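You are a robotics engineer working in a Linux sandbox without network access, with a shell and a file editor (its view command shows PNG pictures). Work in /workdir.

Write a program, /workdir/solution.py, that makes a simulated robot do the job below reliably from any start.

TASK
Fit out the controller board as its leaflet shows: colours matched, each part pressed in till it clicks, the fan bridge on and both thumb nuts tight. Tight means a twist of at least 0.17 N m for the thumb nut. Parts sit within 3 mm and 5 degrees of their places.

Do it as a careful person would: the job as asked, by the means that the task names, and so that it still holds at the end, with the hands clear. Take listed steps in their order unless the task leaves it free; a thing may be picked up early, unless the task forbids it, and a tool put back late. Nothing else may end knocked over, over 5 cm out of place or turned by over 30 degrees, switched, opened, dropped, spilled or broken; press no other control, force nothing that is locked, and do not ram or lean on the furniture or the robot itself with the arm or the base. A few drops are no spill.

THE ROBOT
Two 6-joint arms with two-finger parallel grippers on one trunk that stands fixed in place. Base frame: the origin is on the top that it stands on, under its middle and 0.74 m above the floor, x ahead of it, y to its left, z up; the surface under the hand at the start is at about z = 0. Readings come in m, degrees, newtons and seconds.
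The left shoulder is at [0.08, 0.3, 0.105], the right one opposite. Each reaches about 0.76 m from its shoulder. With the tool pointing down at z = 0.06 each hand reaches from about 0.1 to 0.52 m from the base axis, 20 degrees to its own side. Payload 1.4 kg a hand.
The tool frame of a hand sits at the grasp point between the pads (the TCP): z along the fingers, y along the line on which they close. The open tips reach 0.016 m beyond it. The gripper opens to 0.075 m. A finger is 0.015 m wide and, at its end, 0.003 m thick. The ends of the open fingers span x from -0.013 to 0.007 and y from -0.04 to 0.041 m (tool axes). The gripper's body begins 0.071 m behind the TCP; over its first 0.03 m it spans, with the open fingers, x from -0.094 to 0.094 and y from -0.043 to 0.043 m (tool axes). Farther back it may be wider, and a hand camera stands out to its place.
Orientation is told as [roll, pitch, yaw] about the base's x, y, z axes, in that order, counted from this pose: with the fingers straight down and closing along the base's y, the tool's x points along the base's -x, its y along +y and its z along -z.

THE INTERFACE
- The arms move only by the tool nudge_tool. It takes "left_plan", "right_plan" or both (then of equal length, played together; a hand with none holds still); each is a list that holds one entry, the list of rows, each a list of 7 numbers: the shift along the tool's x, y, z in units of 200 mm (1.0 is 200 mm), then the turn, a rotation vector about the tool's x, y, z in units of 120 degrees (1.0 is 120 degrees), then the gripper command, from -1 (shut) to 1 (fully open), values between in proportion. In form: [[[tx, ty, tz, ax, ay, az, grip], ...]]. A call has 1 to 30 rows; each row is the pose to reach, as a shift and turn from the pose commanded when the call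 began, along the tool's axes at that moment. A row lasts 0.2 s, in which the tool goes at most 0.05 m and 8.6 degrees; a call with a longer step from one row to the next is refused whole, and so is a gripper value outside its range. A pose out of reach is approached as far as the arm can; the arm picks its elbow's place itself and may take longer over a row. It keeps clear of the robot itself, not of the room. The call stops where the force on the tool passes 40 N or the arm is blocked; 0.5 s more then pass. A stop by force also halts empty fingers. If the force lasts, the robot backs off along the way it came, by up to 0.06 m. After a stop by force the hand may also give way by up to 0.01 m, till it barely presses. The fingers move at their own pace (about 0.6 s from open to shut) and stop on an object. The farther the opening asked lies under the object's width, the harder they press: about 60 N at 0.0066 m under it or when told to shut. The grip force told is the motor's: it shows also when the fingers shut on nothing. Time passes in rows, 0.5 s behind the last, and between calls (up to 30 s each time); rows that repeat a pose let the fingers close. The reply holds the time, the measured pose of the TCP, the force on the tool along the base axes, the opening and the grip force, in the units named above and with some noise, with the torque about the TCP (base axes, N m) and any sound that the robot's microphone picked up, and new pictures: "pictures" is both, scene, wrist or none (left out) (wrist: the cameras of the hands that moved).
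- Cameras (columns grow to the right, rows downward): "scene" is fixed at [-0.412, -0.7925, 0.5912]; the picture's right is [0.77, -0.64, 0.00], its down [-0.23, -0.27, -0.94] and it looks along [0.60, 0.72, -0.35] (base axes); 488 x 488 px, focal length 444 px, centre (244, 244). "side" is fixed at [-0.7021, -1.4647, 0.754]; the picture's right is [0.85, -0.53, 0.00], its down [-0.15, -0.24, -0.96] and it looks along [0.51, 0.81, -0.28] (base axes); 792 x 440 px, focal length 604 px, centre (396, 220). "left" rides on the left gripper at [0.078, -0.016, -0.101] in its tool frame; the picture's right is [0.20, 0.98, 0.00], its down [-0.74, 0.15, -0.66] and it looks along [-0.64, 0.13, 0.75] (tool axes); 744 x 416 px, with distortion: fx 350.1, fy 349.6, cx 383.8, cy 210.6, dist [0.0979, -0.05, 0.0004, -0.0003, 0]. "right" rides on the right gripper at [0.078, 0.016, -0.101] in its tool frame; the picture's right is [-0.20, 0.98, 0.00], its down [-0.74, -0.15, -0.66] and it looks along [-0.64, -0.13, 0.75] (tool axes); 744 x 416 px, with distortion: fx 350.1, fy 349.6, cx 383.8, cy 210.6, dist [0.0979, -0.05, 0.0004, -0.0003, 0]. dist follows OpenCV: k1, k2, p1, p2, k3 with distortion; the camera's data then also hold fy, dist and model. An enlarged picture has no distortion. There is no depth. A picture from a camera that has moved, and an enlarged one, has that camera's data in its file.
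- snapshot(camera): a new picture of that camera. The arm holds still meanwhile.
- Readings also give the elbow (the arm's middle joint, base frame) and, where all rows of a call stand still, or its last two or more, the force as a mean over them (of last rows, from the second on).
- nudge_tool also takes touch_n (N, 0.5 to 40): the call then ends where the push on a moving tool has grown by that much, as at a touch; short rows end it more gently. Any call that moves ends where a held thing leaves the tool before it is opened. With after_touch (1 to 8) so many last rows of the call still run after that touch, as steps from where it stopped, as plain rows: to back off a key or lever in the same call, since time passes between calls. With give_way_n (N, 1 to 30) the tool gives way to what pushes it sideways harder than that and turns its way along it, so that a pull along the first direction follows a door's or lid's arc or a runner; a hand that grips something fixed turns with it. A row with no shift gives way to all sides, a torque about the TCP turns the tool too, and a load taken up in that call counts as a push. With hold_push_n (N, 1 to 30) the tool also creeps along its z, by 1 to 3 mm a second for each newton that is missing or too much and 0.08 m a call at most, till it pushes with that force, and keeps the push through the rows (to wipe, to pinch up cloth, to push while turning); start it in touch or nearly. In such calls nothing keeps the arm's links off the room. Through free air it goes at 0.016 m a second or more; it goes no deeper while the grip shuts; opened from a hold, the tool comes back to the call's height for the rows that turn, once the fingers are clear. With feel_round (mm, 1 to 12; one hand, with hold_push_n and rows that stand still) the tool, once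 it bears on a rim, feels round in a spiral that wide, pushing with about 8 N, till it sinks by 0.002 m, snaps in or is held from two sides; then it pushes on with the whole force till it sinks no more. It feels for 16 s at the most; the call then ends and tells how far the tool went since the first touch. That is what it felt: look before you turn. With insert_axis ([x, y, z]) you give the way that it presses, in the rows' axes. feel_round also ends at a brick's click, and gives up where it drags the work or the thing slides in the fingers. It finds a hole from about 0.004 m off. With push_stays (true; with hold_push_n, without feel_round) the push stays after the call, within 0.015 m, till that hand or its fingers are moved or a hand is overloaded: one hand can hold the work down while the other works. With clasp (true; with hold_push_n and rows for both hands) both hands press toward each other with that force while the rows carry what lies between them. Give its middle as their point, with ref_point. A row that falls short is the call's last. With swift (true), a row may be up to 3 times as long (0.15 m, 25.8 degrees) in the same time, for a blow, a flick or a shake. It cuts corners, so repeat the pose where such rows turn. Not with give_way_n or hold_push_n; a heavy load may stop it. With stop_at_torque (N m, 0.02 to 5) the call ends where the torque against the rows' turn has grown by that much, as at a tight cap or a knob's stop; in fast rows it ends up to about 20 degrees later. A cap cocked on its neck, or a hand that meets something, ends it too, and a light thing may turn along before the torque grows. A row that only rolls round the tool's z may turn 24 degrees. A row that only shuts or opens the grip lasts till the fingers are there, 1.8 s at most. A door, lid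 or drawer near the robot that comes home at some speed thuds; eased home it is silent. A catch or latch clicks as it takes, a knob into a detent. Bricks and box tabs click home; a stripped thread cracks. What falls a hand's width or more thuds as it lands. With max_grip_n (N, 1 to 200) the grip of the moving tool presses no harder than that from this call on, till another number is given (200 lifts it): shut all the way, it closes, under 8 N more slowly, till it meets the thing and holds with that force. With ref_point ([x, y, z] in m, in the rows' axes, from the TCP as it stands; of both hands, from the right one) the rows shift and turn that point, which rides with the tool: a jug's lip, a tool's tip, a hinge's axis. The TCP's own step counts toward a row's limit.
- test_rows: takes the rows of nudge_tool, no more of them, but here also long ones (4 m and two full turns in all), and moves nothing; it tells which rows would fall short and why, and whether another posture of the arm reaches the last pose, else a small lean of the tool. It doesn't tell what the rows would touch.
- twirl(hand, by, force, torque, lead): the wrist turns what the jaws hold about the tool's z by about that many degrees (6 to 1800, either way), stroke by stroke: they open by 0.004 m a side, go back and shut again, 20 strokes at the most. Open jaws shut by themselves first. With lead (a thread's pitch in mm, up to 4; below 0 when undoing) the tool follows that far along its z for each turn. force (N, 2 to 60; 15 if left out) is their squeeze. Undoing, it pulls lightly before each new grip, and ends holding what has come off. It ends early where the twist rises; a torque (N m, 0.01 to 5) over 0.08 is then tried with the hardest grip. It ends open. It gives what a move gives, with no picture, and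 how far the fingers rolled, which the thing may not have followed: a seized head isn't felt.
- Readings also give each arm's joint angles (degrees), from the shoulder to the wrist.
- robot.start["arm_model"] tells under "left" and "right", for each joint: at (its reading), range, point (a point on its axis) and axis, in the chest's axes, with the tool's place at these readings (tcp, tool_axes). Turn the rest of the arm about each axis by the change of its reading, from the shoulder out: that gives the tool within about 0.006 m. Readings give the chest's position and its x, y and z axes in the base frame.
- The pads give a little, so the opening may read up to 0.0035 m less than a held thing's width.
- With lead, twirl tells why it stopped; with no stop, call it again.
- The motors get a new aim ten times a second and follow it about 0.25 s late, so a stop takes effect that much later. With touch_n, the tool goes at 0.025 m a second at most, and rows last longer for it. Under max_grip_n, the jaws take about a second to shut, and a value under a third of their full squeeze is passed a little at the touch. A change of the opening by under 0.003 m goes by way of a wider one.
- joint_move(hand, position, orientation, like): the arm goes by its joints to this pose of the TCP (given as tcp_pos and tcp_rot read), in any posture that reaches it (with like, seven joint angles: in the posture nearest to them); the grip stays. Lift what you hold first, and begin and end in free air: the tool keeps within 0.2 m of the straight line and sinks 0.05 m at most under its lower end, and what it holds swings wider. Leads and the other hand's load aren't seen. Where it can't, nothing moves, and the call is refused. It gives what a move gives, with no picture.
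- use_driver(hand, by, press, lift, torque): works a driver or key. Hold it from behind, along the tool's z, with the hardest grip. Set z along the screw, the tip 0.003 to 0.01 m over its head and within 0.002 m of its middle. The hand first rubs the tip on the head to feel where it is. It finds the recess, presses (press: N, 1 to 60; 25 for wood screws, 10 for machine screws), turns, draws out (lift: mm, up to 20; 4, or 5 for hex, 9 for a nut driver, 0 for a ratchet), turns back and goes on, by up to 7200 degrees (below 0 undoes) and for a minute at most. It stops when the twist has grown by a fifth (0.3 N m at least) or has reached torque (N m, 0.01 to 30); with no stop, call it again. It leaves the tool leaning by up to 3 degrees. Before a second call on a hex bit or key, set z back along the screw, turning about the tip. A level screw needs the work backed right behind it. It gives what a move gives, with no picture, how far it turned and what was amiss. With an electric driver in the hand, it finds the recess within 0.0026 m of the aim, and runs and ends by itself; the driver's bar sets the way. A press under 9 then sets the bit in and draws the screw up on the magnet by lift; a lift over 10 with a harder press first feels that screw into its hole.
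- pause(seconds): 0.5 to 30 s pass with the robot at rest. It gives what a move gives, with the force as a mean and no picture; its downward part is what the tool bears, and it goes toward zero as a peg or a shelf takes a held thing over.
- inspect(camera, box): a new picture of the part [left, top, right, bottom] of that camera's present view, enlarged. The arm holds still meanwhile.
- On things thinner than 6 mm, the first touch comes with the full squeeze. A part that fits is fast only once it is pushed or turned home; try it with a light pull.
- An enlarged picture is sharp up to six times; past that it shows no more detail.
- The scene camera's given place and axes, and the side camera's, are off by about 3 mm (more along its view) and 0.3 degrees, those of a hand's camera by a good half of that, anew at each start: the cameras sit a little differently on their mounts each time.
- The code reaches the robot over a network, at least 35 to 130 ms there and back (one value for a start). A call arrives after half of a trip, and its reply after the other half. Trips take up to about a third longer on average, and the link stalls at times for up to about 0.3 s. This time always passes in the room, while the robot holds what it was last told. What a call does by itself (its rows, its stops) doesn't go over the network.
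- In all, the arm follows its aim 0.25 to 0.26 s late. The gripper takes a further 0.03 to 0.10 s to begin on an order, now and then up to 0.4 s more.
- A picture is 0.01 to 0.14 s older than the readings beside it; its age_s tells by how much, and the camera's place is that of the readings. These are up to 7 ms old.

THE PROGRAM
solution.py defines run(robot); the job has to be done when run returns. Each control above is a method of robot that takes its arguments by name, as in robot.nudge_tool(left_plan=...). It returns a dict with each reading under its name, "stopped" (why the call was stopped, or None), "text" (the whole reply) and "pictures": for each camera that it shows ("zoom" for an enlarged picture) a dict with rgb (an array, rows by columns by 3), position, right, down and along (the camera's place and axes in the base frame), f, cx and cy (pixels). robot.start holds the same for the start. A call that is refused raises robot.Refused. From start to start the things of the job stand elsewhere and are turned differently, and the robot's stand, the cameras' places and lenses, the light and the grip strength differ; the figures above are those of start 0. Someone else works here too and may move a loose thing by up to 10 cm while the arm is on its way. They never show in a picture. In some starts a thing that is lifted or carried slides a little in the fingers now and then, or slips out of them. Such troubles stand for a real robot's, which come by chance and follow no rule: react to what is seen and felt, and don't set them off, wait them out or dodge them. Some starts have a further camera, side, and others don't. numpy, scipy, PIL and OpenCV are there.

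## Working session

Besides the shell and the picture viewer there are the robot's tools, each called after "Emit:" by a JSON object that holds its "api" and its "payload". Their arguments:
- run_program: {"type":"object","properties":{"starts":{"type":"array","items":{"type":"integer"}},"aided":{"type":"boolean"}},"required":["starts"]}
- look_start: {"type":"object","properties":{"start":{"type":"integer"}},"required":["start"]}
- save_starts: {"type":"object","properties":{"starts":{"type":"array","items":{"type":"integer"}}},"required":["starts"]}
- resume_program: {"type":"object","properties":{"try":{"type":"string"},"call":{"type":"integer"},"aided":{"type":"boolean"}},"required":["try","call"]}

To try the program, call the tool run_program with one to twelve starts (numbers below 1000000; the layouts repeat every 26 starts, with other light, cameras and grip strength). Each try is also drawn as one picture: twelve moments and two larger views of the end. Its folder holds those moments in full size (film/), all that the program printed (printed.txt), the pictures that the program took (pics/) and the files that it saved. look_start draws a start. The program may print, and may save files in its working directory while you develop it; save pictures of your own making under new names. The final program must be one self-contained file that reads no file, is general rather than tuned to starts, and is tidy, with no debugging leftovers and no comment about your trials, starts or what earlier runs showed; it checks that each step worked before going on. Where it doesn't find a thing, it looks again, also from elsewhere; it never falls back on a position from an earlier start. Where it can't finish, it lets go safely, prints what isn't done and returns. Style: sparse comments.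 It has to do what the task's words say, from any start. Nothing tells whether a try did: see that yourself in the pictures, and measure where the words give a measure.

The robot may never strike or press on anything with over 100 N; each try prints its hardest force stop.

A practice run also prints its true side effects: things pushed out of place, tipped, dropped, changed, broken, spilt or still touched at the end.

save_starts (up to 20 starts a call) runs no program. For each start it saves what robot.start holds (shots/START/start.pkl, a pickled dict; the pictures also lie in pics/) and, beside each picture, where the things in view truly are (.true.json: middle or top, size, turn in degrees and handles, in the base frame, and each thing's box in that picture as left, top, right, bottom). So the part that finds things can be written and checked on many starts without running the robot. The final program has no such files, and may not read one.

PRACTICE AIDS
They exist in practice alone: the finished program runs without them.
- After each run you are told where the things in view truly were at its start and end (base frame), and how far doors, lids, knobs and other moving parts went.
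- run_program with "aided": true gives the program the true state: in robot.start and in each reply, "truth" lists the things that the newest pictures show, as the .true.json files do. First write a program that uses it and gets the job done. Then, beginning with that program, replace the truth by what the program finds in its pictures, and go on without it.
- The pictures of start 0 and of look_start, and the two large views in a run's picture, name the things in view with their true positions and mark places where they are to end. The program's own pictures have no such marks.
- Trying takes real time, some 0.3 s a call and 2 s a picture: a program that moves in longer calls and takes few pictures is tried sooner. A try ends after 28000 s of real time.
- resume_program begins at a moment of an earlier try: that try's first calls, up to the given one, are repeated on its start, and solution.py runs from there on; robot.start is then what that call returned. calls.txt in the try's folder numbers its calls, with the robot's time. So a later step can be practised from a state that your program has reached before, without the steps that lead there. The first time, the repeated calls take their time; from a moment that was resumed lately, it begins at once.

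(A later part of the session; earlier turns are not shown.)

Emit:
{"api": "run_program", "payload": {"starts": [47,48,50,51,53,54]}}

```text
start 47: the program ran to its end; ended at 4641 s after 2045 calls; force stops 1, the hardest at 43 N; side effects: none; picture: runs/031_start47/film.png
truly, at the start (base frame, m): fan bridge middle [0.448, 0.2, 0.007], turned -90.0 degrees; red driver module middle [0.242, 0.356, 0.011], turned 93.0 degrees; red heat sink middle [0.493, 0.296, 0.009], turned -41.0 degrees; blue driver module middle [0.198, 0.099, 0.011], turned -97.0 degrees; yellow driver module middle [0.564, 0.475, 0.011], turned -122.0 degrees; yellow heat sink middle [0.511, 0.487, 0.009], turned -27.0 degrees; purple driver module middle [0.311, 0.359, 0.011], turned -72.0 degrees; purple heat sink middle [0.517, 0.26, 0.009], turned -91.0 degrees; terminal block middle [0.505, 0.115, 0.011], turned -22.0 degrees; terminal block middle [0.158, 0.278, 0.011], turned 80.0 degrees; terminal block middle [0.463, -0.013, 0.011], turned 167.0 degrees; processor module middle [0.437, 0.41, 0.01], turned 72.0 degrees; relay middle [0.507, 0.199, 0.016], turned -84.0 degrees; red fuse middle [0.548, -0.042, 0.015], turned -57.0 degrees; blue fuse middle [0.477, 0.026, 0.015], turned -113.0 degrees; yellow fuse middle [0.317, 0.02, 0.015], turned 68.0 degrees
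truly, at the end (base frame, m): fan bridge middle [0.367, 0.2, 0.057], turned -90.0 degrees; red driver module middle [0.367, 0.269, 0.023], turned -90.0 degrees; blue driver module middle [0.367, 0.223, 0.023], turned -90.0 degrees; yellow driver module middle [0.367, 0.177, 0.023], turned -90.0 degrees; purple driver module middle [0.367, 0.131, 0.023], turned -90.0 degrees; purple heat sink middle [0.372, 0.131, 0.039], turned 90.0 degrees; terminal block middle [0.271, 0.269, 0.023], turned -90.0 degrees; terminal block middle [0.271, 0.223, 0.023], turned -90.0 degrees; terminal block middle [0.271, 0.131, 0.023], turned -90.0 degrees; processor module middle [0.315, 0.266, 0.022], turned -90.0 degrees; relay middle [0.315, 0.204, 0.028], turned -90.0 degrees; red fuse middle [0.315, 0.162, 0.026], turned 90.0 degrees; blue fuse middle [0.315, 0.134, 0.026], turned -90.0 degrees; yellow fuse middle [0.315, 0.106, 0.026], turned 90.0 degrees; thumb nut middle [0.367, 0.302, 0.06], turned 72.0 degrees; thumb nut middle [0.367, 0.098, 0.06], turned 149.0 degrees

start 48: the program ran to its end; ended at 2374 s after 1017 calls; force stops 0; side effects: none; picture: runs/031_start48/film.png
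truly, at the start (base frame, m): fan bridge middle [0.448, 0.3, 0.007], turned -90.0 degrees; red heat sink middle [0.497, 0.32, 0.009], turned 3.0 degrees; blue driver module middle [0.213, 0.32, 0.011], turned -129.0 degrees; blue heat sink middle [0.4, 0.439, 0.009], turned -91.0 degrees; yellow driver module middle [0.322, 0.525, 0.011], turned 155.0 degrees; yellow heat sink middle [0.275, 0.444, 0.009], turned -53.0 degrees; purple driver module middle [0.177, 0.538, 0.011], turned -38.0 degrees; terminal block middle [0.515, 0.037, 0.011], turned 64.0 degrees; terminal block middle [0.505, 0.39, 0.011], turned 108.0 degrees; terminal block middle [0.439, 0.034, 0.011], turned -39.0 degrees; processor module middle [0.412, 0.504, 0.01], turned 116.0 degrees; relay middle [0.55, -0.01, 0.016], turned -164.0 degrees; red fuse middle [0.415, 0.111, 0.015], turned -144.0 degrees; blue fuse middle [0.332, 0.124, 0.015], turned 93.0 degrees; yellow fuse middle [0.137, 0.035, 0.015], turned -133.0 degrees; thumb nut middle [0.474, 0.144, 0.007], turned 122.0 degrees
truly, at the end (base frame, m): fan bridge middle [0.366, 0.3, 0.057], turned 90.0 degrees; red heat sink middle [0.372, 0.369, 0.039], turned 90.0 degrees; blue driver module middle [0.367, 0.323, 0.023], turned -90.0 degrees; yellow driver module middle [0.367, 0.277, 0.023], turned -90.0 degrees; yellow heat sink middle [0.372, 0.277, 0.039], turned -90.0 degrees; purple driver module middle [0.367, 0.231, 0.023], turned -90.0 degrees; terminal block middle [0.271, 0.323, 0.023], turned -90.0 degrees; terminal block middle [0.271, 0.277, 0.023], turned -90.0 degrees; terminal block middle [0.271, 0.369, 0.023], turned -91.0 degrees; terminal block middle [0.271, 0.231, 0.023], turned -90.0 degrees; processor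 module middle [0.315, 0.366, 0.022], turned -90.0 degrees; relay middle [0.55, -0.01, 0.016], turned -164.0 degrees; red fuse middle [0.315, 0.262, 0.026], turned 90.0 degrees; blue fuse middle [0.332, 0.124, 0.015], turned 93.0 degrees; yellow fuse middle [0.315, 0.206, 0.026], turned -90.0 degrees; thumb nut middle [0.367, 0.402, 0.06], turned -96.0 degrees
Not done: relay (it was not found).
Not done: blue fuse (it is not where it was).

start 50: the program ran to its end; ended at 1531 s after 645 calls; force stops 0; side effects: none; picture: runs/031_start50/film.png
truly, at the start (base frame, m): fan bridge middle [0.459, -0.146, 0.007], turned -88.0 degrees; red driver module middle [0.272, 0.12, 0.011], turned -30.0 degrees; red heat sink middle [0.082, 0.123, 0.009], turned -130.0 degrees; blue driver module middle [0.556, 0.16, 0.011], turned 33.0 degrees; blue heat sink middle [0.133, 0.013, 0.009], turned 15.0 degrees; yellow driver module middle [0.226, -0.055, 0.011], turned -4.0 degrees; yellow heat sink middle [0.449, 0.041, 0.009], turned -139.0 degrees; purple driver module middle [0.103, -0.084, 0.011], turned -19.0 degrees; purple heat sink middle [0.363, 0.058, 0.009], turned 33.0 degrees; terminal block middle [0.155, -0.161, 0.011], turned -178.0 degrees; terminal block middle [0.185, -0.048, 0.011], turned 85.0 degrees; terminal block middle [0.291, -0.388, 0.011], turned 166.0 degrees; terminal block middle [0.473, -0.304, 0.011], turned 161.0 degrees; processor module middle [0.367, 0.165, 0.01], turned -120.0 degrees; relay middle [0.492, 0.125, 0.016], turned 177.0 degrees; red fuse middle [0.405, -0.229, 0.015], turned 3.0 degrees
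truly, at the end (base frame, m): fan bridge middle [0.367, -0.099, 0.057], turned -90.0 degrees; red driver module middle [0.367, -0.031, 0.023], turned -90.0 degrees; red heat sink middle [0.372, -0.031, 0.039], turned -90.0 degrees; blue driver module middle [0.367, -0.077, 0.023], turned -90.0 degrees; blue heat sink middle [0.372, -0.077, 0.039], turned -90.0 degrees; yellow driver module middle [0.367, -0.123, 0.023], turned -90.0 degrees; purple driver module middle [0.367, -0.169, 0.023], turned -90.0 degrees; purple heat sink middle [0.372, -0.169, 0.039], turned 90.0 degrees; terminal block middle [0.271, -0.077, 0.023], turned -90.0 degrees; terminal block middle [0.271, -0.031, 0.023], turned -90.0 degrees; terminal block middle [0.271, -0.169, 0.023], turned -90.0 degrees; terminal block middle [0.271, -0.123, 0.023], turned -90.0 degrees; processor module middle [0.315, -0.034, 0.022], turned -90.0 degrees; relay middle [0.315, -0.096, 0.028], turned -91.0 degrees; red fuse middle [0.315, -0.138, 0.026], turned 90.0 degrees; blue fuse middle [0.315, -0.166, 0.026], turned 90.0 degrees

start 51: the program ran to its end; ended at 2129 s after 939 calls; force stops 0; side effects: none; picture: runs/031_start51/film.png
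truly, at the start (base frame, m): fan bridge middle [0.375, -0.057, 0.007], turned -93.0 degrees; red driver module middle [0.093, 0.087, 0.011], turned 20.0 degrees; red heat sink middle [0.19, 0.084, 0.009], turned -171.0 degrees; blue driver module middle [0.133, -0.112, 0.011], turned -100.0 degrees; blue heat sink middle [0.286, 0.198, 0.009], turned -118.0 degrees; yellow driver module middle [0.417, 0.209, 0.011], turned 150.0 degrees; yellow heat sink middle [0.328, 0.178, 0.009], turned -156.0 degrees; purple driver module middle [0.329, 0.128, 0.011], turned -7.0 degrees; terminal block middle [0.262, -0.248, 0.011], turned 37.0 degrees; terminal block middle [0.463, -0.345, 0.011], turned 169.0 degrees; terminal block middle [0.363, -0.205, 0.011], turned -55.0 degrees; terminal block middle [0.018, -0.132, 0.011], turned 69.0 degrees; processor module middle [0.419, 0.145, 0.01], turned -134.0 degrees; relay middle [0.168, -0.006, 0.016], turned 45.0 degrees; red fuse middle [0.129, -0.062, 0.015], turned 113.0 degrees; blue fuse middle [0.456, -0.185, 0.015], turned 119.0 degrees
truly, at the end (base frame, m): fan bridge middle [0.317, -0.051, 0.057], turned -90.0 degrees; red driver module middle [0.317, 0.019, 0.023], turned -90.0 degrees; red heat sink middle [0.322, 0.019, 0.039], turned -90.0 degrees; blue driver module middle [0.317, -0.027, 0.023], turned -90.0 degrees; blue heat sink middle [0.322, -0.027, 0.039], turned 90.0 degrees; yellow driver module middle [0.317, -0.073, 0.024], turned -91.0 degrees; yellow heat sink middle [0.322, -0.073, 0.04], turned 91.0 degrees; purple driver module middle [0.317, -0.119, 0.023], turned -90.0 degrees; terminal block middle [0.221, -0.027, 0.023], turned -89.0 degrees; terminal block middle [0.221,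 -0.073, 0.023], turned -90.0 degrees; terminal block middle [0.221, 0.019, 0.023], turned -90.0 degrees; terminal block middle [0.018, -0.132, 0.011], turned 69.0 degrees; processor module middle [0.265, 0.016, 0.022], turned -91.0 degrees; relay middle [0.265, -0.046, 0.028], turned -90.0 degrees; red fuse middle [0.265, -0.088, 0.026], turned 89.0 degrees; blue fuse middle [0.265, -0.116, 0.026], turned 90.0 degrees
Not done: terminal block (it was not found).

start 53: the program ran to its end; ended at 1418 s after 588 calls; force stops 0; side effects: none; picture: runs/031_start53/film.png
truly, at the start (base frame, m): fan bridge middle [0.428, -0.075, 0.007], turned -88.0 degrees; red driver module middle [0.235, 0.098, 0.011], turned 141.0 degrees; red heat sink middle [0.479, 0.092, 0.009], turned 81.0 degrees; blue driver module middle [0.197, -0.044, 0.011], turned -85.0 degrees; blue heat sink middle [0.483, 0.15, 0.009], turned 48.0 degrees; yellow driver module middle [0.491, -0.099, 0.011], turned 59.0 degrees; yellow heat sink middle [0.502, 0.198, 0.009], turned 2.0 degrees; purple driver module middle [0.188, -0.11, 0.011], turned -30.0 degrees; purple heat sink middle [0.418, 0.174, 0.009], turned 151.0 degrees; terminal block middle [0.153, -0.353, 0.011], turned -175.0 degrees; terminal block middle [0.381, -0.298, 0.011], turned 80.0 degrees; processor module middle [0.495, -0.004, 0.01], turned -118.0 degrees; relay middle [0.5, -0.314, 0.016], turned 90.0 degrees; red fuse middle [0.612, -0.357, 0.015], turned -109.0 degrees; blue fuse middle [0.209, -0.387, 0.015], turned -167.0 degrees; yellow fuse middle [0.217, -0.163, 0.015], turned 174.0 degrees
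truly, at the end (base frame, m): fan bridge middle [0.367, -0.099, 0.057], turned -90.0 degrees; red driver module middle [0.367, -0.031, 0.023], turned -90.0 degrees; red heat sink middle [0.372, -0.031, 0.039], turned -90.0 degrees; blue driver module middle [0.367, -0.077, 0.023], turned -90.0 degrees; blue heat sink middle [0.372, -0.077, 0.039], turned -90.0 degrees; yellow driver module middle [0.367, -0.123, 0.023], turned -90.0 degrees; yellow heat sink middle [0.372, -0.123, 0.039], turned -90.0 degrees; purple driver module middle [0.367, -0.169, 0.024], turned -90.0 degrees; purple heat sink middle [0.372, -0.169, 0.04], turned 90.0 degrees; terminal block middle [0.271, -0.123, 0.023], turned -90.0 degrees; terminal block middle [0.271, -0.169, 0.023], turned -89.0 degrees; terminal block middle [0.271, -0.031, 0.023], turned -89.0 degrees; terminal block middle [0.271, -0.077, 0.023], turned -89.0 degrees; processor module middle [0.315, -0.034, 0.022], turned -90.0 degrees; relay middle [0.315, -0.096, 0.028], turned -90.0 degrees; red fuse middle [0.315, -0.138, 0.026], turned -90.0 degrees

start 54: the program ran to its end; ended at 1337 s after 550 calls; force stops 0; side effects: none; picture: runs/031_start54/film.png
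truly, at the start (base frame, m): fan bridge middle [0.466, -0.027, 0.007], turned -89.0 degrees; red driver module middle [0.175, -0.002, 0.011], turned -17.0 degrees; red heat sink middle [0.413, 0.105, 0.009], turned -54.0 degrees; blue driver module middle [0.212, 0.091, 0.011], turned -121.0 degrees; blue heat sink middle [0.349, 0.121, 0.009], turned 37.0 degrees; yellow driver module middle [0.204, -0.061, 0.011], turned -26.0 degrees; yellow heat sink middle [0.312, 0.09, 0.009], turned -166.0 degrees; purple driver module middle [0.387, 0.175, 0.011], turned -99.0 degrees; purple heat sink middle [0.154, -0.112, 0.009], turned -73.0 degrees; terminal block middle [0.413, -0.179, 0.011], turned -69.0 degrees; terminal block middle [0.107, -0.12, 0.011], turned 111.0 degrees; terminal block middle [0.398, -0.288, 0.011], turned 37.0 degrees; processor module middle [0.41, 0.049, 0.01], turned -103.0 degrees; relay middle [0.447, 0.175, 0.016], turned -144.0 degrees; red fuse middle [0.221, -0.379, 0.015], turned -113.0 degrees; blue fuse middle [0.284, -0.277, 0.015], turned -13.0 degrees
truly, at the end (base frame, m): fan bridge middle [0.367, -0.099, 0.057], turned -90.0 degrees; red driver module middle [0.367, -0.031, 0.023], turned -90.0 degrees; red heat sink middle [0.372, -0.031, 0.039], turned -90.0 degrees; blue driver module middle [0.367, -0.077, 0.023], turned -90.0 degrees; blue heat sink middle [0.372, -0.077, 0.04], turned 90.0 degrees; yellow driver module middle [0.367, -0.123, 0.023], turned -90.0 degrees; yellow heat sink middle [0.372, -0.123, 0.039], turned 90.0 degrees; purple driver module middle [0.367, -0.169, 0.023], turned -90.0 degrees; purple heat sink middle [0.372, -0.169, 0.039], turned -90.0 degrees; terminal block middle [0.271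, -0.077, 0.023], turned -90.0 degrees; terminal block middle [0.271, -0.123, 0.023], turned -90.0 degrees; terminal block middle [0.271, -0.031, 0.023], turned -90.0 degrees; terminal block middle [0.271, -0.169, 0.023], turned -90.0 degrees; processor module middle [0.315, -0.034, 0.022], turned -90.0 degrees; relay middle [0.315, -0.096, 0.028], turned -90.0 degrees; red fuse middle [0.315, -0.138, 0.026], turned -91.0 degrees
```

```bash
cd /workdir; cat lg.py; python lg.py 031_start47 | grep -v "refused\|calib" | cut -c1-150 | head -150
```

```text
"""short digest of run logs: python lg.py RUN [all]"""
import sys,glob,re
for d in sorted(glob.glob(f'/workdir/runs/{sys.argv[1]}*')):
    print('==',d[14:]); L=open(d+'/log.txt').read().split('\n')
    for l in L:
        t=l.split('] ',1)[-1]; N=lambda s:[float(x) for x in re.findall(r'-?\d+\.?\d*',s)]
        keep=t.startswith(('TROUBLE','NOT','stock','END','found','  refused','calib','NOTE'))
        if t.startswith('plan'): keep='False' in t or N(t)[-1]>3
        if t.startswith('examine'):
            v=N(t); keep='None' in t or v[1]<.7 or max(map(abs,v[3:6]))>8 or max(map(abs,v[6:9]))>12
        if t.startswith('sight'):
            v=N(t); keep=v[1]<.42 or max(map(abs,v[5:8]))>2.2 or abs(v[9])>4 or max(map(abs,v[11:14]))>3
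        if t.startswith('  press 32') or t.startswith('  press 25') and 'snap' not in t: keep=True
        if t.startswith('  pull'): keep=N(t)[1]>2.6
        if keep: print(l[:150 if not t.startswith('calib') else 85])
== 031_start47
[78 137s 258] stock [('yellow driver module', 0.59, 1.0), ('terminal block', 0.58, -1.0)] 20
[108 238s 317] plan yellow driver module left (0, 0, -1, -30, 0, 0) final True cost 3.1
[149 328s 386] plan blue heat sink left (0, 0, 1, -40, 0, 0) final True cost 4.5
[152 337s 392] plan blue heat sink left (0, 0, 1, -45, 0, -1) final False cost 6.8
[156 352s 402] TROUBLE blue heat sink Failed('the fingers met something')
[157 354s 404] plan blue heat sink left (0, 0, 1, -45, 0, 3) final False cost 6.4
[160 366s 414] TROUBLE blue heat sink Failed('the fingers met something')
[161 367s 417] plan blue heat sink left (0, 0, -1, -45, 0, 3) final False cost 6.4
[164 378s 425] TROUBLE blue heat sink Failed('the fingers met something')
[165 379s 428] plan blue heat sink left (0, 0, -1, -45, 0, -1) final False cost 6.8
[168 389s 434] TROUBLE blue heat sink Failed('the fingers met something')
[169 391s 437] plan blue heat sink left (0, 0, 1, -45, -10, -1) final False cost 7.4
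[179 416s 456] sight 18 0.67 191 0.0 0 inhand [-2.4 -0.3 -1.1 -0.1 -0.  -0.3] host [0. 0. 0. 0. 0. 0.]
[232 538s 545] examine 25 terminal block 0.97 0.84 [  -1.2   -0.7    0.    -0.     0.  -179.2]
[245 538s 551] plan terminal block left (0, 1, 1, 35, 0, 3) final False cost 4.7
[247 544s 556] examine 26 terminal block None
[251 556s 568] found again [132.  226.3   7.1] 0.5669 -0.0232
[251 556s 568] TROUBLE terminal block Failed('it is not where it was')
[253 559s 576] examine 27 terminal block 0.96 0.91 [  1.8   3.   -7.4  47.8 -85.7 -63.4]
[266 570s 586] plan terminal block left (0, 0, 1, 10, 0, 0) final False cost 3.2
[281 603s 616] examine 30 terminal block 0.98 0.84 [   2.1   -1.3   -0.8    0.     0.1 -172. ]
[312 673s 678] plan terminal block left (0, 1, 1, 30, 0, 0) final True cost 3.2
[327 706s 713] examine 37 terminal block 0.94 0.8 [  0.1  -0.4 -21.1  42.3 174.3  -2.3]
[343 746s 742]   press 25 [-1.9  0.6  3.3] [-1.6, -3.6, 20.6] []
[344 747s 743]   press 32 [-4.3 -4.7 -4.7] [-1.0, -2.8, 26.2] []
[347 752s 750] sight 40 0.55 151 0.9 733 inhand [-1.3  0.6 -3.8  0.2 -8.6  0.4] host [-1.7 -0.4 -1.5  0.   0.2  0.2]
[348 756s 753] TROUBLE terminal block Halted('stopped in row 11 (right hand): the force on the tool passed its limit at 43 N (the readings are from af
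[352 765s 761] sight 41 0.54 145 0.0 0 inhand [ 2.1 -0.8  6.  -0.4 16.2  0.2] host [0. 0. 0. 0. 0. 0.]
[393 859s 841] TROUBLE terminal block Failed('it does not go in')
[433 945s 926] TROUBLE terminal block Failed('it does not go in')
[473 1031s 1001] TROUBLE terminal block Failed('it does not go in')
[513 1117s 1090] TROUBLE terminal block Failed('it does not go in')
[555 1207s 1185] TROUBLE terminal block Failed('it does not go in')
[597 1297s 1267] TROUBLE terminal block Failed('it does not go in')
[637 1384s 1344] TROUBLE terminal block Failed('it does not go in')
[679 1473s 1437] TROUBLE terminal block Failed('it does not go in')
[721 1562s 1512] TROUBLE terminal block Failed('it does not go in')
[733 1590s 1535] TROUBLE relay Failed('the fingers met something')
[766 1662s 1601] TROUBLE relay Failed('it does not go in')
[810 1765s 1695] TROUBLE relay Failed('it does not go in')
[852 1856s 1793] TROUBLE relay Failed('it does not go in')
[895 1947s 1869] TROUBLE relay Failed('it does not go in')
[908 1972s 1894] TROUBLE relay Failed('the fingers met something')
[942 2048s 1961] TROUBLE relay Failed('it does not go in')
[985 2142s 2024] TROUBLE relay Failed('it does not go in')
[998 2168s 2044] TROUBLE relay Failed('the fingers met something')
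[1032 2244s 2100] TROUBLE relay Failed('it does not go in')
[1073 2336s 2175] TROUBLE processor module Failed('it does not go in')
[1083 2354s 2200] examine 174 processor module 0.94 0.87 [ 8.5  5.4  0.  -0.   0.  -0.1]
[1116 2427s 2288] TROUBLE processor module Failed('it does not go in')
[1126 2446s 2308] examine 182 processor module 0.96 0.87 [10.4  7.6  0.  -0.   0.  -0.2]
[1159 2519s 2395] TROUBLE processor module Failed('it does not go in')
[1169 2539s 2417] examine 190 processor module 0.98 0.86 [ 9.9  8.   0.  -0.   0.  -0. ]
[1179 2560s 2441] sight 192 0.14 52 0.82 1168 inhand [ 0.9 -0.3  3.3 -0.1 -8.5 -0.2] host [-0.   0.8 -0.6  0.1 -0.   0. ]
[1184 2572s 2455] sight 193 0.12 42 0.87 1212 inhand [ 0.3 -0.2  0.2 -0.1 -0.3 -0.2] host [-0.7  1.  -0.4  0.1 -0.  -0.1]
[1189 2584s 2468] sight 194 0.17 53 0.87 1187 inhand [-0.2 -0.1 -0.  -0.   0.1 -0.2] host [-0.6  1.  -0.2  0.1 -0.  -0.1]
[1194 2595s 2479] sight 195 0.13 40 0.87 1197 inhand [-0.2  0.3 -0.2  0.1  0.2  0.2] host [-0.2  1.5 -0.4  0.1 -0.   0. ]
[1199 2606s 2489] sight 196 0.11 39 0.88 1183 inhand [-0.  -0.2  0.1 -0.  -0.  -0.2] host [-0.4  0.7 -0.5  0.1 -0.  -0.1]
[1202 2614s 2495] TROUBLE processor module Failed('it does not go in')
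[1205 2623s 2502] sight 197 0.07 21 0.0 0 inhand [ 0.8  0.2  0.2  0.1 -0.6  0. ] host [0. 0. 0. 0. 0. 0.]
[1212 2634s 2511] examine 198 processor module 0.76 0.79 [12.8 17.  11.1 90.   0.3  0.3]
[1212 2634s 2513] plan processor module left (0, 0, 1, -60, 0, 0) final False cost 4.2
[1216 2649s 2520] TROUBLE processor module Failed('the fingers met something')
[1219 2652s 2525] examine 200 processor module 0.68 0.56 [ -0.    4.   -3.6 -21.2  -0.1  -0.5]
[1219 2652s 2527] plan processor module left (0, 0, 1, -45, 0, 0) final False cost 3.7
[1221 2660s 2533] examine 202 processor module 0.65 0.5 [ 0.3 -0.4  0.   0.   0.  -0. ]
[1234 2687s 2550] examine 204 processor module 0.99 0.88 [ 7.  10.8  0.   0.  -0.   0.2]
[1267 2763s 2600] TROUBLE processor module Failed('it does not go in')
[1277 2782s 2617] examine 212 processor module 0.97 0.87 [10.2  6.9  0.  -0.  -0.  -0.2]
[1310 2854s 2685] TROUBLE processor module Failed('it does not go in')
[1320 2873s 2699] examine 220 processor module 0.97 0.87 [ 9.   7.2  0.  -0.   0.  -0. ]
[1353 2945s 2757] TROUBLE processor module Failed('it does not go in')
[1363 2965s 2773] examine 228 processor module 0.98 0.87 [ 9.1  6.4  0.  -0.   0.  -0.2]
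[1373 2986s 2790] sight 230 0.06 26 0.81 1162 inhand [-0.1  0.1 -0.1  0.   0.1  0.1] host [ 0.   0.8 -0.4  0.1 -0.  -0. ]
[1378 2997s 2800] sight 231 0.06 28 0.82 1170 inhand [-0.3  0.2 -0.3  0.1  0.4  0.2] host [ 0.1  0.9 -0.5  0.1 -0.   0. ]
[1383 3009s 2811] sight 232 0.04 24 0.83 1183 inhand [ 0.2  0.3 -0.   0.1  0.   0.2] host [ 0.3  1.1 -0.6  0.  -0.1  0. ]
[1388 3020s 2820] sight 233 0.04 30 0.81 1176 inhand [ 0.2  0.3 -0.1  0.1 -0.   0.3] host [ 0.2  0.8 -0.5  0.1 -0.   0. ]
[1393 3032s 2832] sight 234 0.07 46 0.82 1198 inhand [ 0.9  0.5  0.1  0.2 -0.2  0.5] host [ 0.   0.5 -0.5  0.1 -0.  -0.1]
[1396 3040s 2840] TROUBLE processor module Failed('it does not go in')
[1399 3048s 2847] sight 235 0.05 30 0.0 0 inhand [-1.1  0.5 -1.5  0.2 -0.9  0.3] host [0. 0. 0. 0. 0. 0.]
[1405 3060s 2857] plan red fuse right (0, 0, 1, -30, 0, 0) final True cost 4.7
[1408 3067s 2864] examine 236 red fuse 0.93 0.48 [-8.4 -6.   0.9 -2.5  3.7 -2. ]
[1408 3067s 2864] plan red fuse right (0, 0, 1, -30, 0, 0) final True cost 3.2
[1416 3085s 2879] sight 238 0.3 46 0.85 1591 inhand [ 0.1  0.6  0.5  0.3 -0.1  0.1] host [ 0.6 -1.4 -0.9  0.3  0.1  0.1]
[1420 3094s 2886]   press 25 [-3.3  0.   2.1] [-3.8, -5.3, 20.2] []
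[1421 3095s 2888]   press 32 [-5.5 -2.  -6.1] [-2.9, -3.9, 24.7] []
[1428 3109s 2901]   press 25 [-5.4 -0.8 -0.3] [-2.6, -5.0, 20.6] []
[1437 3124s 2913]   press 25 [-4.6 -1.2 -0.4] [-1.6, 0.0, 22.1] []
[1438 3126s 2914]   press 32 [-12.7  -3.2 -12.3] [-2.3, -2.9, 24.9] []
[1441 3131s 2919] sight 241 0.26 36 0.88 1722 inhand [ 0.2  0.1  0.2  0.1 -0.2 -0. ] host [-0.  -1.5 -1.5  0.3  0.1  0.2]
[1445 3140s 2926]   press 25 [-9.8 -3.5 -5. ] [-1.0, 0.3, 22.2] []
[1446 3141s 2926]   press 32 [-13.5  -4.1 -12.4] [-2.5, 1.0, 25.5] []
[1449 3146s 2932] sight 242 0.31 49 0.86 1597 inhand [ 1.3 -0.   0.9 -0.  -1.3  0. ] host [ 0.1 -1.5 -0.8  0.3  0.1  0.1]
[1453 3155s 2939]   press 25 [-9.2 -0.7 -6.6] [-2.4, -0.7, 21.0] []
[1456 3158s 2941] TROUBLE red fuse Failed('it does not go in')
[1458 3164s 2947] sight 243 0.27 46 0.56 209 inhand [ 0.4  0.1  0.4  0.  -0.1 -0. ] host [ 0.  -0.5 -0.8  0.  -0.   0.2]
[1468 3186s 2962] examine 244 red fuse 0.64 0.28 [ 9.3 -0.6  0.  -0.  -0.   1. ]
[1470 3190s 2965] examine 245 red fuse 0.96 0.83 [10.8 -1.4 -0.  -0.   0.  -0.7]
[1473 3197s 2970] TROUBLE red fuse Failed('the fingers met something')
[1476 3202s 2974] examine 247 red fuse 0.85 0.91 [ -1.5  -4.2   4.5 -88.8  15.    0.1]
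[1476 3202s 2975] plan red fuse left (0, 1, 1, 90, 0, 0) final False cost 11.0
[1492 3238s 2998] examine 250 red fuse 0.86 0.91 [ 1.4  8.3  0.1  0.   0.  -0.3]
[1492 3238s 3000] plan red fuse left (0, 1, -1, -55, 0, 0) final False cost 5.2
[1498 3257s 3010] TROUBLE red fuse Failed('the fingers met something')
[1501 3261s 3016] plan red fuse left (0, 1, -1, -60, 0, 0) final False cost 7.7
[1518 3295s 3038] examine 255 red fuse 0.9 0.71 [ 8.2  6.2  0.  -0.  -0.   0.2]
[1521 3304s 3043] TROUBLE red fuse Failed('the fingers met something')
[1525 3316s 3050] examine 257 red fuse 0.81 0.88 [  1.1  -7.2   4.5 -88.8 -14.6  -0.8]
[1525 3316s 3052] plan red fuse left (0, 1, -1, 45, 0, 0) final False cost 6.6
[1542 3351s 3076] examine 260 red fuse None
[1544 3355s 3081] found again [ 212.3 -135.2   14.4] 0.454 0.0001
[1546 3362s 3091] found again [ 432.9 -633.3   14.4] 0.5596 1.0
[1546 3362s 3091] TROUBLE red fuse Failed('it is not where it was')
[1550 3375s 3101] examine 261 red fuse 0.25 0.14 [ -1.7 -10.2  -0.   -0.   -0.    0.1]
[1552 3379s 3106] found again [ 655.5 -561.6   14.4] 0.3566 -0.0001
[1555 3387s 3114] found again [ 688.6 -490.1   14.4] 0.3926 -0.0001
[1557 3396s 3131] TROUBLE red fuse Failed('it is not where it was')
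[1601 3468s 3226] stock [('processor module', 0.63, -0.0), ('red fuse', 0.36, 0.0)] 9
[1610 3524s 3259] sight 263 0.29 27 0.84 759 inhand [-0.   0.1  0.2  0.1 -0.7  0.1] host [-1.5 -0.9 -0.7  0.1  0.   0.2]
[1623 3558s 3284] examine 265 yellow fuse 0.93 0.78 [-8.2  3.9 -0.  -0.   0.  -0.4]
[1625 3562s 3287] examine 266 yellow fuse 0.93 0.79 [-8.2  4.5  0.1  0.  -0.  -0.8]
[1627 3566s 3290] examine 267 yellow fuse 0.96 0.83 [-8.2  4.6 -0.  -0.   0.  -0.8]
[1627 3566s 3290] TROUBLE yellow fuse Failed('its place stays unclear')
[1630 3570s 3294] examine 268 yellow fuse 0.96 0.8 [-8.4  4.1  0.  -0.   0.  -1.3]
[1636 3582s 3303] TROUBLE yellow fuse Failed('its place stays unclear')
[1639 3586s 3307] examine 272 yellow fuse 0.96 0.81 [-8.7  6.1  0.   0.  -0.  -0.6]
[1645 3598s 3318] TROUBLE yellow fuse Failed('its place stays unclear')
[1676 3661s 3360] examine 281 relay 0.97 0.75 [ -1.    1.8  -0.   -0.1   0.  179.6]
[1693 3699s 3392] plan processor module left (0, 0, 1, -60, 0, 0) final False cost 4.2
[1726 3777s 3447] examine 290 red fuse 0.28 0.11 [ -21.8   -7.2    0.     0.    -0.  -132.3]
[1730 3787s 3459] found again [ 621.8 -471.4    4.5] 0.4703 0.0
[1733 3796s 3470] found again [ 595.5 -480.1   14.4] 0.3583 -0.0001
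[1733 3796s 3470] TROUBLE red fuse Failed('it is not where it was')
[1777 3865s 3530] stock [('red fuse', 0.53, -1.0)] 4
[1780 3891s 3539] examine 291 red fuse 0.69 0.66 [-1.1  1.   0.  -0.   0.  -0.8]
[1782 3898s 3546] plan red fuse left (0, 0, 1, -145, 0, 0) final False cost 10.4
[1798 3933s 3567] examine 294 red fuse 0.57 0.58 [-2.5  3.   0.   0.   0.   0.1]
[1799 3942s 3573] plan red fuse right (0, 0, 1, -65, 0, 0) final False cost 4.1
[1840 4035s 3635] TROUBLE fan bridge Halted('stopped in row 9 (left hand): the held thing left the tool; the commanded pose is now the measured one')
[1846 4042s 3642] found again [421.3 204.    7.3] 0.7334 1.0
[1869 4096s 3678] sight 306 0.41 44 0.93 114 inhand [-0.8  0.2 -0.8  0.   0.2  0. ] host [ 1.  -0.2  0.3  0.1  0.1  0.2]
[2045 4641s 4266] END 20 fitted 408 MB 407 cpu s
```

```bash
cd /workdir && cat src/j_look.py
```

```text
# ---------------------------------------------------------------- keeping track of the bench

PARKED = (-40, -10, 90, 85, 90, 0)
SURVEY = ([(turn, 0, 90, 85, 130, -100) for turn in (-20, 15, 50, 80)]
          + [(turn, 0, 90, 85, 50, 100) for turn in (30, 0, -30, -60)])
NARROW = 0.004
SPANS = (4, 3, 2, 1, 0.6)


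class Seat:
    """A place on the board for a kind of part, and how deep its socket is, given in mm."""

    def __init__(self, kind, x, y, z=0.0, depth=RIM, needs=None):
        self.kind, self.pose, self.depth, self.needs = kind, frame(place=np.array([x, y, z]) * MM), depth * MM, needs


DRIVER_SEATS = [Seat(kind, x, 44) for kind, x in zip(DRIVERS, COLUMNS)]
PART_SEATS = [
    *DRIVER_SEATS,
    *(Seat(kind, x, 49, 17.9, 3.9, below) for kind, x, below in zip(HEAT_SINKS, COLUMNS, DRIVER_SEATS)),
    *(Seat(TERMINAL, x, -52) for x in COLUMNS),
    Seat(RELAY, -4, -8), Seat(PROCESSOR, -66, -8),
    *(Seat(kind, x, -8) for kind, x in zip(FUSES, FUSE_COLUMNS)),
]
BRIDGE_SEAT = Seat(BRIDGE, 0, 44, STANDOFF, STUD)
TOP_SEATS = [BRIDGE_SEAT, *(Seat(NUT, x, y, STANDOFF + STUD - 2.3, 2.3, BRIDGE_SEAT) for x, y in STUD_PLACES)]


class Failed(Exception):
    """A step did not work out."""


class Part:
    """A loose part, with the grasps that have failed on it where it lies."""

    def __init__(self, match):
        self.kind, self.pose, self.merit = match.kind, match.pose, match.merit
        self.banned = set()

    @property
    def middle(self):
        return apply(self.pose, self.kind.shape.centre)


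class Bench:
    """Knows where the board, the parts and everything else stand, and moves the arms among them."""

    def __init__(self, robot):
        self.arms = [Arm(robot, side) for side in ("left", "right")]
        self.parts, self.filled, self.refuted, self.assembly = [], [], [], BOARD.shape
        self.clutter = np.zeros(MAP.shape[:2], np.float32)
        self.calibration = self.working = None

    @property
    def board(self):
        return self.calibration.board

    def bodies(self, without=None):
        return ([(self.assembly, self.board)] + [(ARM_FOOT, arm.foot) for arm in self.arms]
                + [(part.kind.shape, part.pose) for part in self.parts if part is not without])

    def ground(self, without=None):
        return Ground(self.clutter, self.bodies(without))

    def mark_fitted(self, part, seat, turn):
        """Counts the part as one with the board."""
        self.parts.remove(part)
        self.filled.append(seat)
        self.assembly = Shape(self.assembly.pieces + [piece.placed(seat.pose @ turn) for piece in part.kind.shape.pieces], 2.0)

    def call_up(self, arm):
        """Parks the other arm, so that this one can work."""
        if self.working is not arm:
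            self.park()
        self.working = arm

    def travel(self, arm, joints, hold=None, settle=True):
        """Moves over everything to these joint angles."""
        self.call_up(arm)
        load = apply(hold.pose, hold.part.kind.shape.skin(6)) if hold else np.zeros((0, 3))
        route = self.ground(hold and hold.part).route(arm, arm.joints, joints, max(arm.gap, arm.opening), load)
        try:
            arm.play(route + (arm.settling(joints) if settle else [joints]), pace=0.04 if hold else 0.048)
        except Halted:
            if not hold or hold.kept():
                passed = route[:np.abs(np.array(route) - arm.joints).max(1).argmin()]
                with contextlib.suppress(Halted):
                    arm.play(passed[:-5:-1])
            raise

    def park(self):
        if self.working:
            self.travel(self.working, self.working.posture(PARKED), settle=False)
            self.working = None

    def sweep(self):
        """Pictures of the whole table from high above."""
        self.park()
        shots = []
        for arm in self.arms:
            arm.opening = NARROW
            for posture in SURVEY:
                with contextlib.suppress(Halted):
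                    arm.play([arm.posture(posture)] * 2, pace=0.048)
                    shots.append(arm.snapshot())
            arm.play([arm.posture(PARKED)], pace=0.048)
        return shots

    def look_at_board(self, arm, count):
        """Pictures of the board from postures as unlike each other as can be."""
        options, _ = self.ground().outlooks(arm, self.board[:3, 3], (0.13, 0.2, 0.3))
        options = options[arm.pose_at(options)[:, 2, 3] > 0.12]
        chosen, shots = [arm.posture(posture) for posture in SURVEY], []
        for _ in range(count if len(options) else 0):
            unlikeness = np.linalg.norm((options[:, None] - chosen) * [1, 2, 2, 1, 1, 0.5], axis=2).min(1)
            chosen.append(options[unlikeness.argmax()])
        for joints in sorted(chosen[len(SURVEY):], key=lambda joints: joints[5]):
            with contextlib.suppress(Halted):
                self.travel(arm, joints, settle=False)
                shots.append(arm.snapshot())
        return shots

    def take_stock(self, shots):
        """Finds the loose parts and whatever else stands on the table."""
        views = [shot.view() for shot in shots]
        wanted = [seat.kind for seat in PART_SEATS + TOP_SEATS if seat not in self.filled]
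        self.parts = []
        self.parts += map(Part, survey_parts(views, wanted, self.bodies(), self.refuted))
        self.clutter = clutter_heights(views, self.bodies())
        dev("stock", [(p.kind.name, round(float(p.merit), 2), round(float(p.pose[2, 2]), 2)) for p in self.parts if p.merit < .6 or p.pose[2, 2] < .999], len(self.parts))  #dev

    def prepare(self):
        """Finds the board, calibrates the arms on it and takes stock."""
        for arm in self.arms:
            arm.play([np.r_[arm.joints[0], arm.posture(PARKED)[1:5], arm.joints[5]]])
        for _ in range(2):
            shots = self.sweep()
            for arm in self.arms:
                arm.gains = balance([shot for shot in shots if shot.arm is arm])
                arm.mount_error += measure_mount(arm.first_shot)
                arm.grip(0.02)
                arm.mount_error += measure_mount(arm.zoom(arm.pose[:3, 3], 0.03)) * Y
            board = locate_board(shots)
            if board is not None:
                break
        else:
            raise Failed("the board was not found")
        self.calibration = Calibration(self.arms, board)
        self.calibration.take(shots, 0.04)
        self.clutter = clutter_heights([shot.view() for shot in shots], self.bodies())
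        closer = [shot for arm in self.arms for shot in self.look_at_board(arm, 5)]
        self.calibration.take(closer, 0.04)
        self.calibration.take(shots + closer, 0.015)
        dev_calibration(self)  #dev
        self.take_stock(shots + closer)

    def examine(self, arm, part, follow=False):
        """Places the part anew by an enlarged picture, first by following its edges if so told; tells whether it was there."""
        kind = part.kind
        shot = arm.snapshot() if kind is BRIDGE else arm.zoom(part.middle, kind.shape.radius + 0.012)
        view, others = shot.view(), shot.gripper() + self.bodies(part)
        if follow:
            fit = Fit([view], kind.shape, part.pose, RESTING, others, SPANS)
            dev("follow", dev_show(view, [fit], "fo"), fit.quality, step_between(part.pose, fit.pose) / POSE_UNITS)  #dev
            if fit.quality > 0.7:
                part.pose = above_table(kind, fit.pose, view)
                return True
        match = recognise([view], kind, part.middle, kind.rests[:1], others)
        if not match or match.merit < 0.8 or not upright(part.pose):
            match = recognise([view], kind, part.middle, kind.rests, others, part.pose)
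        dev_examine(shot, part, match, others)  #dev
        if not match or match.merit < 0.5:
            self.refuted.append((kind, part.middle))
            return False
        part.pose = min(match.pose @ kind.turns, key=lambda pose: np.linalg.norm(step_between(part.pose, pose)[3:]))
        part.merit = match.merit
        return True

    def overlook(self, point, distances, skip=0):
        """Brings a camera over the point, from another side for each one skipped; gives its arm."""
        ground = self.ground()
        options = [(cost + 0.3 * np.abs(joints - arm.joints).max() + 0.5 * (arm is not self.working), arm, joints)
                   for arm in self.arms for joints, cost in zip(*ground.outlooks(arm, point, distances))]
        for _ in range(skip + 1):
            if not options:
                raise Failed("there is no way to look at it")
            _, arm, joints = min(options, key=lambda option: option[0])
            options = [option for option in options if option[1] is not arm or np.abs(option[2] - joints).max() > 50 * DEG]
        arm.opening = NARROW
        self.travel(arm, joints, settle=False)
        return arm

    def search(self, part):
        """Looks round the place where a part was last; gives it up if it isn't there."""
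        shots = []
        for skip in range(3):
            with contextlib.suppress(Failed, Halted):
                shots.append(self.overlook(part.middle * [1, 1, 0], (0.19, 0.25), skip).snapshot())
                for match in survey_parts([shot.view() for shot in shots], [part.kind], self.bodies(part), self.refuted):
                    dev("found again", match.middle / MM, match.merit, match.pose[2, 2])  #dev
                    if match.merit > 0.55 - 0.05 * skip:
                        part.pose, part.merit, part.banned = match.pose, min(match.merit, 0.59), set()
                        return
        self.parts.remove(part)
```

```bash
cd /workdir && head -3 runs/031_start47/log.txt | cut -c1-420; awk -F'[][ ]' '$2>=305 && $2<=440' runs/031_start47/log.txt | cut -c1-170
```

```text
[78 137s 139] calib [10, 7] rms [0.85, 1.18, 0.75, 0.22, 0.24, 0.23] stand [-1.3 -0.1 -0.6] [array([-1.5,  0.3,  0.2, -0.1, -0.7,  2. ]), array([-1.6,  1.7, -0.1,  3.3,  0.1, -2.7])] [array([0.6, 0.6, 0. ]), array([-0.2, -0.3,  2. ])] [array([-0. , -1.9, -2. ]), array([ 2.9, -0.6, -2.5])] [0.3186, 0.1958] -91.1
[78 137s 258] stock [('yellow driver module', 0.59, 1.0), ('terminal block', 0.58, -1.0)] 20
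[78 137s 258] CHECKPOINT 0 call 78
[305 662s 668] sight 34 0.77 205 0.87 401 inhand [-1.  -0.9  0.  -0.3  0.5 -0.1] host [-0.3  1.  -0.5 -0.  -0.  -0. ]
[306 667s 673] entered [ 0.5 -0.   0.9 -0.2 -0.4 -0.1] [0.0, -0.2, 3.2] False
[307 668s 674]   press 9 [-0.1 -0.5 -0.3] [0.8, -1.3, 8.0] ['heard: snap']
[310 672s 677] CHECKPOINT 10 call 310
[312 673s 678]     every row is in reach
[312 673s 678] plan terminal block left (0, 1, 1, 30, 0, 0) final True cost 3.2
[315 681s 684] examine 35 terminal block 0.95 0.8 [-1.1  2.4 -2.4 -0.1 -0.2  0.4]
[317 686s 688] picked [ 0.4 -0.4 -0.1] gap 0.0131 w 0.0139
[320 692s 696] sight 36 0.7 112 0.89 323 inhand [-0.5 -0.8 -0.2 -0.3  0.3 -0.5] host [-1.   2.2  1.1  0.   0.  -0.1]
[321 698s 702] entered [ 0.7 -0.   0.4 -0.4 -0.2  0. ] [1.2, -1.7, 0.6] False
[322 699s 703]   press 9 [-0.2 -2.5 -3.4] [0.7, -1.2, 8.5] ['heard: snap']
[325 702s 706] CHECKPOINT 11 call 325
[327 706s 713] examine 37 terminal block 0.94 0.8 [  0.1  -0.4 -21.1  42.3 174.3  -2.3]
[329 715s 717] plan terminal block right (0, 1, -1, -10, 0, 0) final True cost 0.7
[332 721s 723] examine 38 terminal block 0.97 0.7 [-3.1  0.4  0.3  0.2  1.6 -0.2]
[336 731s 728] picked [ 0.2 -0.2  0.7] gap 0.0129 w 0.0139
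[339 738s 735] sight 39 0.74 208 0.89 718 inhand [-0.6  0.7  0.3  0.4  0.5 -0.2] host [-0.6 -1.2 -1.9  0.   0.2  0.1]
[340 743s 739] entered [ 0.1  1.   8.5  0.7 -0.2 -0.2] [2.9, 5.4, 5.0] False
[341 744s 740]   press 9 [-1.4  1.2  6.9] [1.3, 2.8, 9.8] []
[342 745s 741]   press 19 [-1.4  0.8  4.6] [-0.7, 0.6, 18.0] []
[343 746s 742]   press 25 [-1.9  0.6  3.3] [-1.6, -3.6, 20.6] []
[344 747s 743]   press 32 [-4.3 -4.7 -4.7] [-1.0, -2.8, 26.2] []
[347 752s 750]   rival 0.26 0.55
[347 752s 750] sight 40 0.55 151 0.9 733 inhand [-1.3  0.6 -3.8  0.2 -8.6  0.4] host [-1.7 -0.4 -1.5  0.   0.2  0.2]
[348 756s 753] TROUBLE terminal block Halted('stopped in row 11 (right hand): the force on the tool passed its limit at 43 N (the readings are from after the stop); the c
[352 765s 761]   rival 0.29 0.54
[352 765s 761] sight 41 0.54 145 0.0 0 inhand [ 2.1 -0.8  6.  -0.4 16.2  0.2] host [0. 0. 0. 0. 0. 0.]
[359 784s 773] plan terminal block left (0, 1, 1, 0, 0, 0) final True cost 0.1
[362 790s 778] examine 42 terminal block 1.02 0.93 [ 4.5 -0.2  0.   0.   0.   0.9]
[366 800s 784] picked [ 1.3  0.7 -0.1] gap 0.0128 w 0.0139
[369 808s 792] sight 43 0.73 221 0.81 548 inhand [-0.7 -0.8  0.2 -0.3 -0.2 -0.1] host [-0.3  0.7 -0.1 -0.1 -0.  -0. ]
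[370 813s 797] entered [ 4.7  1.9  6.5 -0.1 -0.7  0. ] [1.6, -2.8, 8.7] False
[371 814s 798]   press 9 [5.2 2.9 6.3] [1.2, -1.9, 12.2] []
[374 818s 803] sight 44 0.74 219 0.8 537 inhand [ 0.3  0.1 -0.  -0.  -0.2  0.1] host [-0.6  0.8 -0.2 -0.1 -0.  -0. ]
[375 824s 808] entered [ 4.   2.4  6.6  0.  -0.4 -0.2] [1.0, -1.7, 8.0] False
[376 825s 809]   press 9 [4.5 2.9 6.1] [-0.7, -0.9, 11.1] []
[379 829s 814] sight 45 0.77 226 0.81 536 inhand [-0.5 -0.4  0.2 -0.1  0.  -0.1] host [-0.8  0.6 -0.3 -0.1  0.  -0.1]
[380 834s 818] entered [ 4.6  3.1  6.2  0.1 -0.6 -0.1] [-0.2, -2.2, 8.0] False
[381 836s 819]   press 9 [4.6 3.1 5.9] [-0.9, -1.7, 11.6] []
[384 840s 824] sight 46 0.73 209 0.82 541 inhand [-0.  -0.1 -0.1 -0.   0.   0. ] host [-0.7  1.3 -0.1 -0.1 -0.   0.1]
[385 845s 828] entered [ 4.9  3.4  6.3  0.2 -0.6 -0.1] [-0.2, -0.6, 6.8] False
[386 846s 829]   press 9 [4.9 3.5 5.9] [0.0, -2.1, 10.0] []
[389 850s 834] sight 47 0.75 210 0.81 526 inhand [ 0.1  0.2 -0.5  0.1  0.5  0.1] host [-0.7  0.4  0.1 -0.1  0.  -0.1]
[390 856s 838] entered [ 4.   2.7  6.7  0.1 -0.5 -0. ] [1.3, -1.4, 7.6] False
[391 857s 839]   press 9 [3.9 2.9 6.3] [1.4, -2.3, 10.7] []
[392 858s 840]   press 19 [3.1 3.2 5.5] [-1.6, -1.0, 19.6] []
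[393 859s 841] TROUBLE terminal block Failed('it does not go in')
[396 867s 849] sight 48 0.91 246 0.0 0 inhand [ 0.6  0.5  0.3  0.2  0.3 -0.2] host [0. 0. 0. 0. 0. 0.]
[401 875s 855] plan terminal block left (0, 1, 1, 0, 0, 0) final True cost 0.1
[403 878s 859] examine 49 terminal block 0.96 0.83 [4.4 1.9 0.  0.  0.  0.1]
[407 887s 864] picked [ 0.6  0.3 -0.9] gap 0.0134 w 0.0139
[410 895s 873] sight 50 0.75 199 0.82 551 inhand [-1.2 -1.   0.1 -0.3  0.5 -0.2] host [-0.7  0.3 -0.2 -0.   0.  -0.1]
[411 900s 879] entered [ 4.6  1.8  6.7 -0.  -0.5  0. ] [2.4, -1.4, 8.3] False
[412 901s 880]   press 9 [4.9 2.6 6.3] [-1.9, 0.1, 10.6] []
[415 906s 885] sight 51 0.73 207 0.83 546 inhand [ 0.1 -0.3  0.2 -0.1 -0.6  0.1] host [-0.8  0.9 -0.2 -0.1 -0.  -0. ]
[416 911s 891] entered [ 4.8  2.1  6.5  0.1 -0.6  0. ] [2.0, -1.8, 6.8] False
[417 912s 892]   press 9 [5.2 2.7 6.2] [-0.1, -2.1, 11.0] []
[420 916s 898] sight 52 0.78 209 0.82 546 inhand [ 0.1  0.1 -0.4  0.1  0.5  0. ] host [-0.6  1.  -0.1 -0.1 -0.   0.1]
[421 922s 903] entered [ 4.9  2.8  7.   0.2 -0.8 -0.1] [0.8, -1.8, 7.6] False
[422 923s 904]   press 9 [5.1 3.2 6.7] [-2.8, -0.2, 9.6] []
[425 927s 909] sight 53 0.77 215 0.81 530 inhand [ 0.  -0.1 -0.1  0.   0.1 -0. ] host [-0.7  0.8 -0.3 -0.1  0.   0. ]
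[426 933s 914] entered [ 4.6  2.4  7.1  0.  -0.9 -0. ] [1.8, -0.7, 9.1] False
[427 934s 915]   press 9 [4.6 2.4 6.7] [-1.2, -1.5, 10.2] []
[430 938s 920] sight 54 0.78 219 0.83 542 inhand [ 0.1  0.   0.2 -0.  -0.5  0. ] host [-0.7  0.4 -0.3 -0.1 -0.  -0.1]
[431 943s 924] entered [ 5.   3.2  7.   0.2 -0.8  0. ] [3.1, -2.2, 9.1] False
[432 944s 925]   press 9 [5.1 3.3 6.7] [0.6, -2.3, 10.4] []
[433 945s 926] TROUBLE terminal block Failed('it does not go in')
[436 953s 934] sight 55 0.86 234 0.0 0 inhand [0.5 0.6 0.1 0.2 0.5 0. ] host [0. 0. 0. 0. 0. 0.]
```

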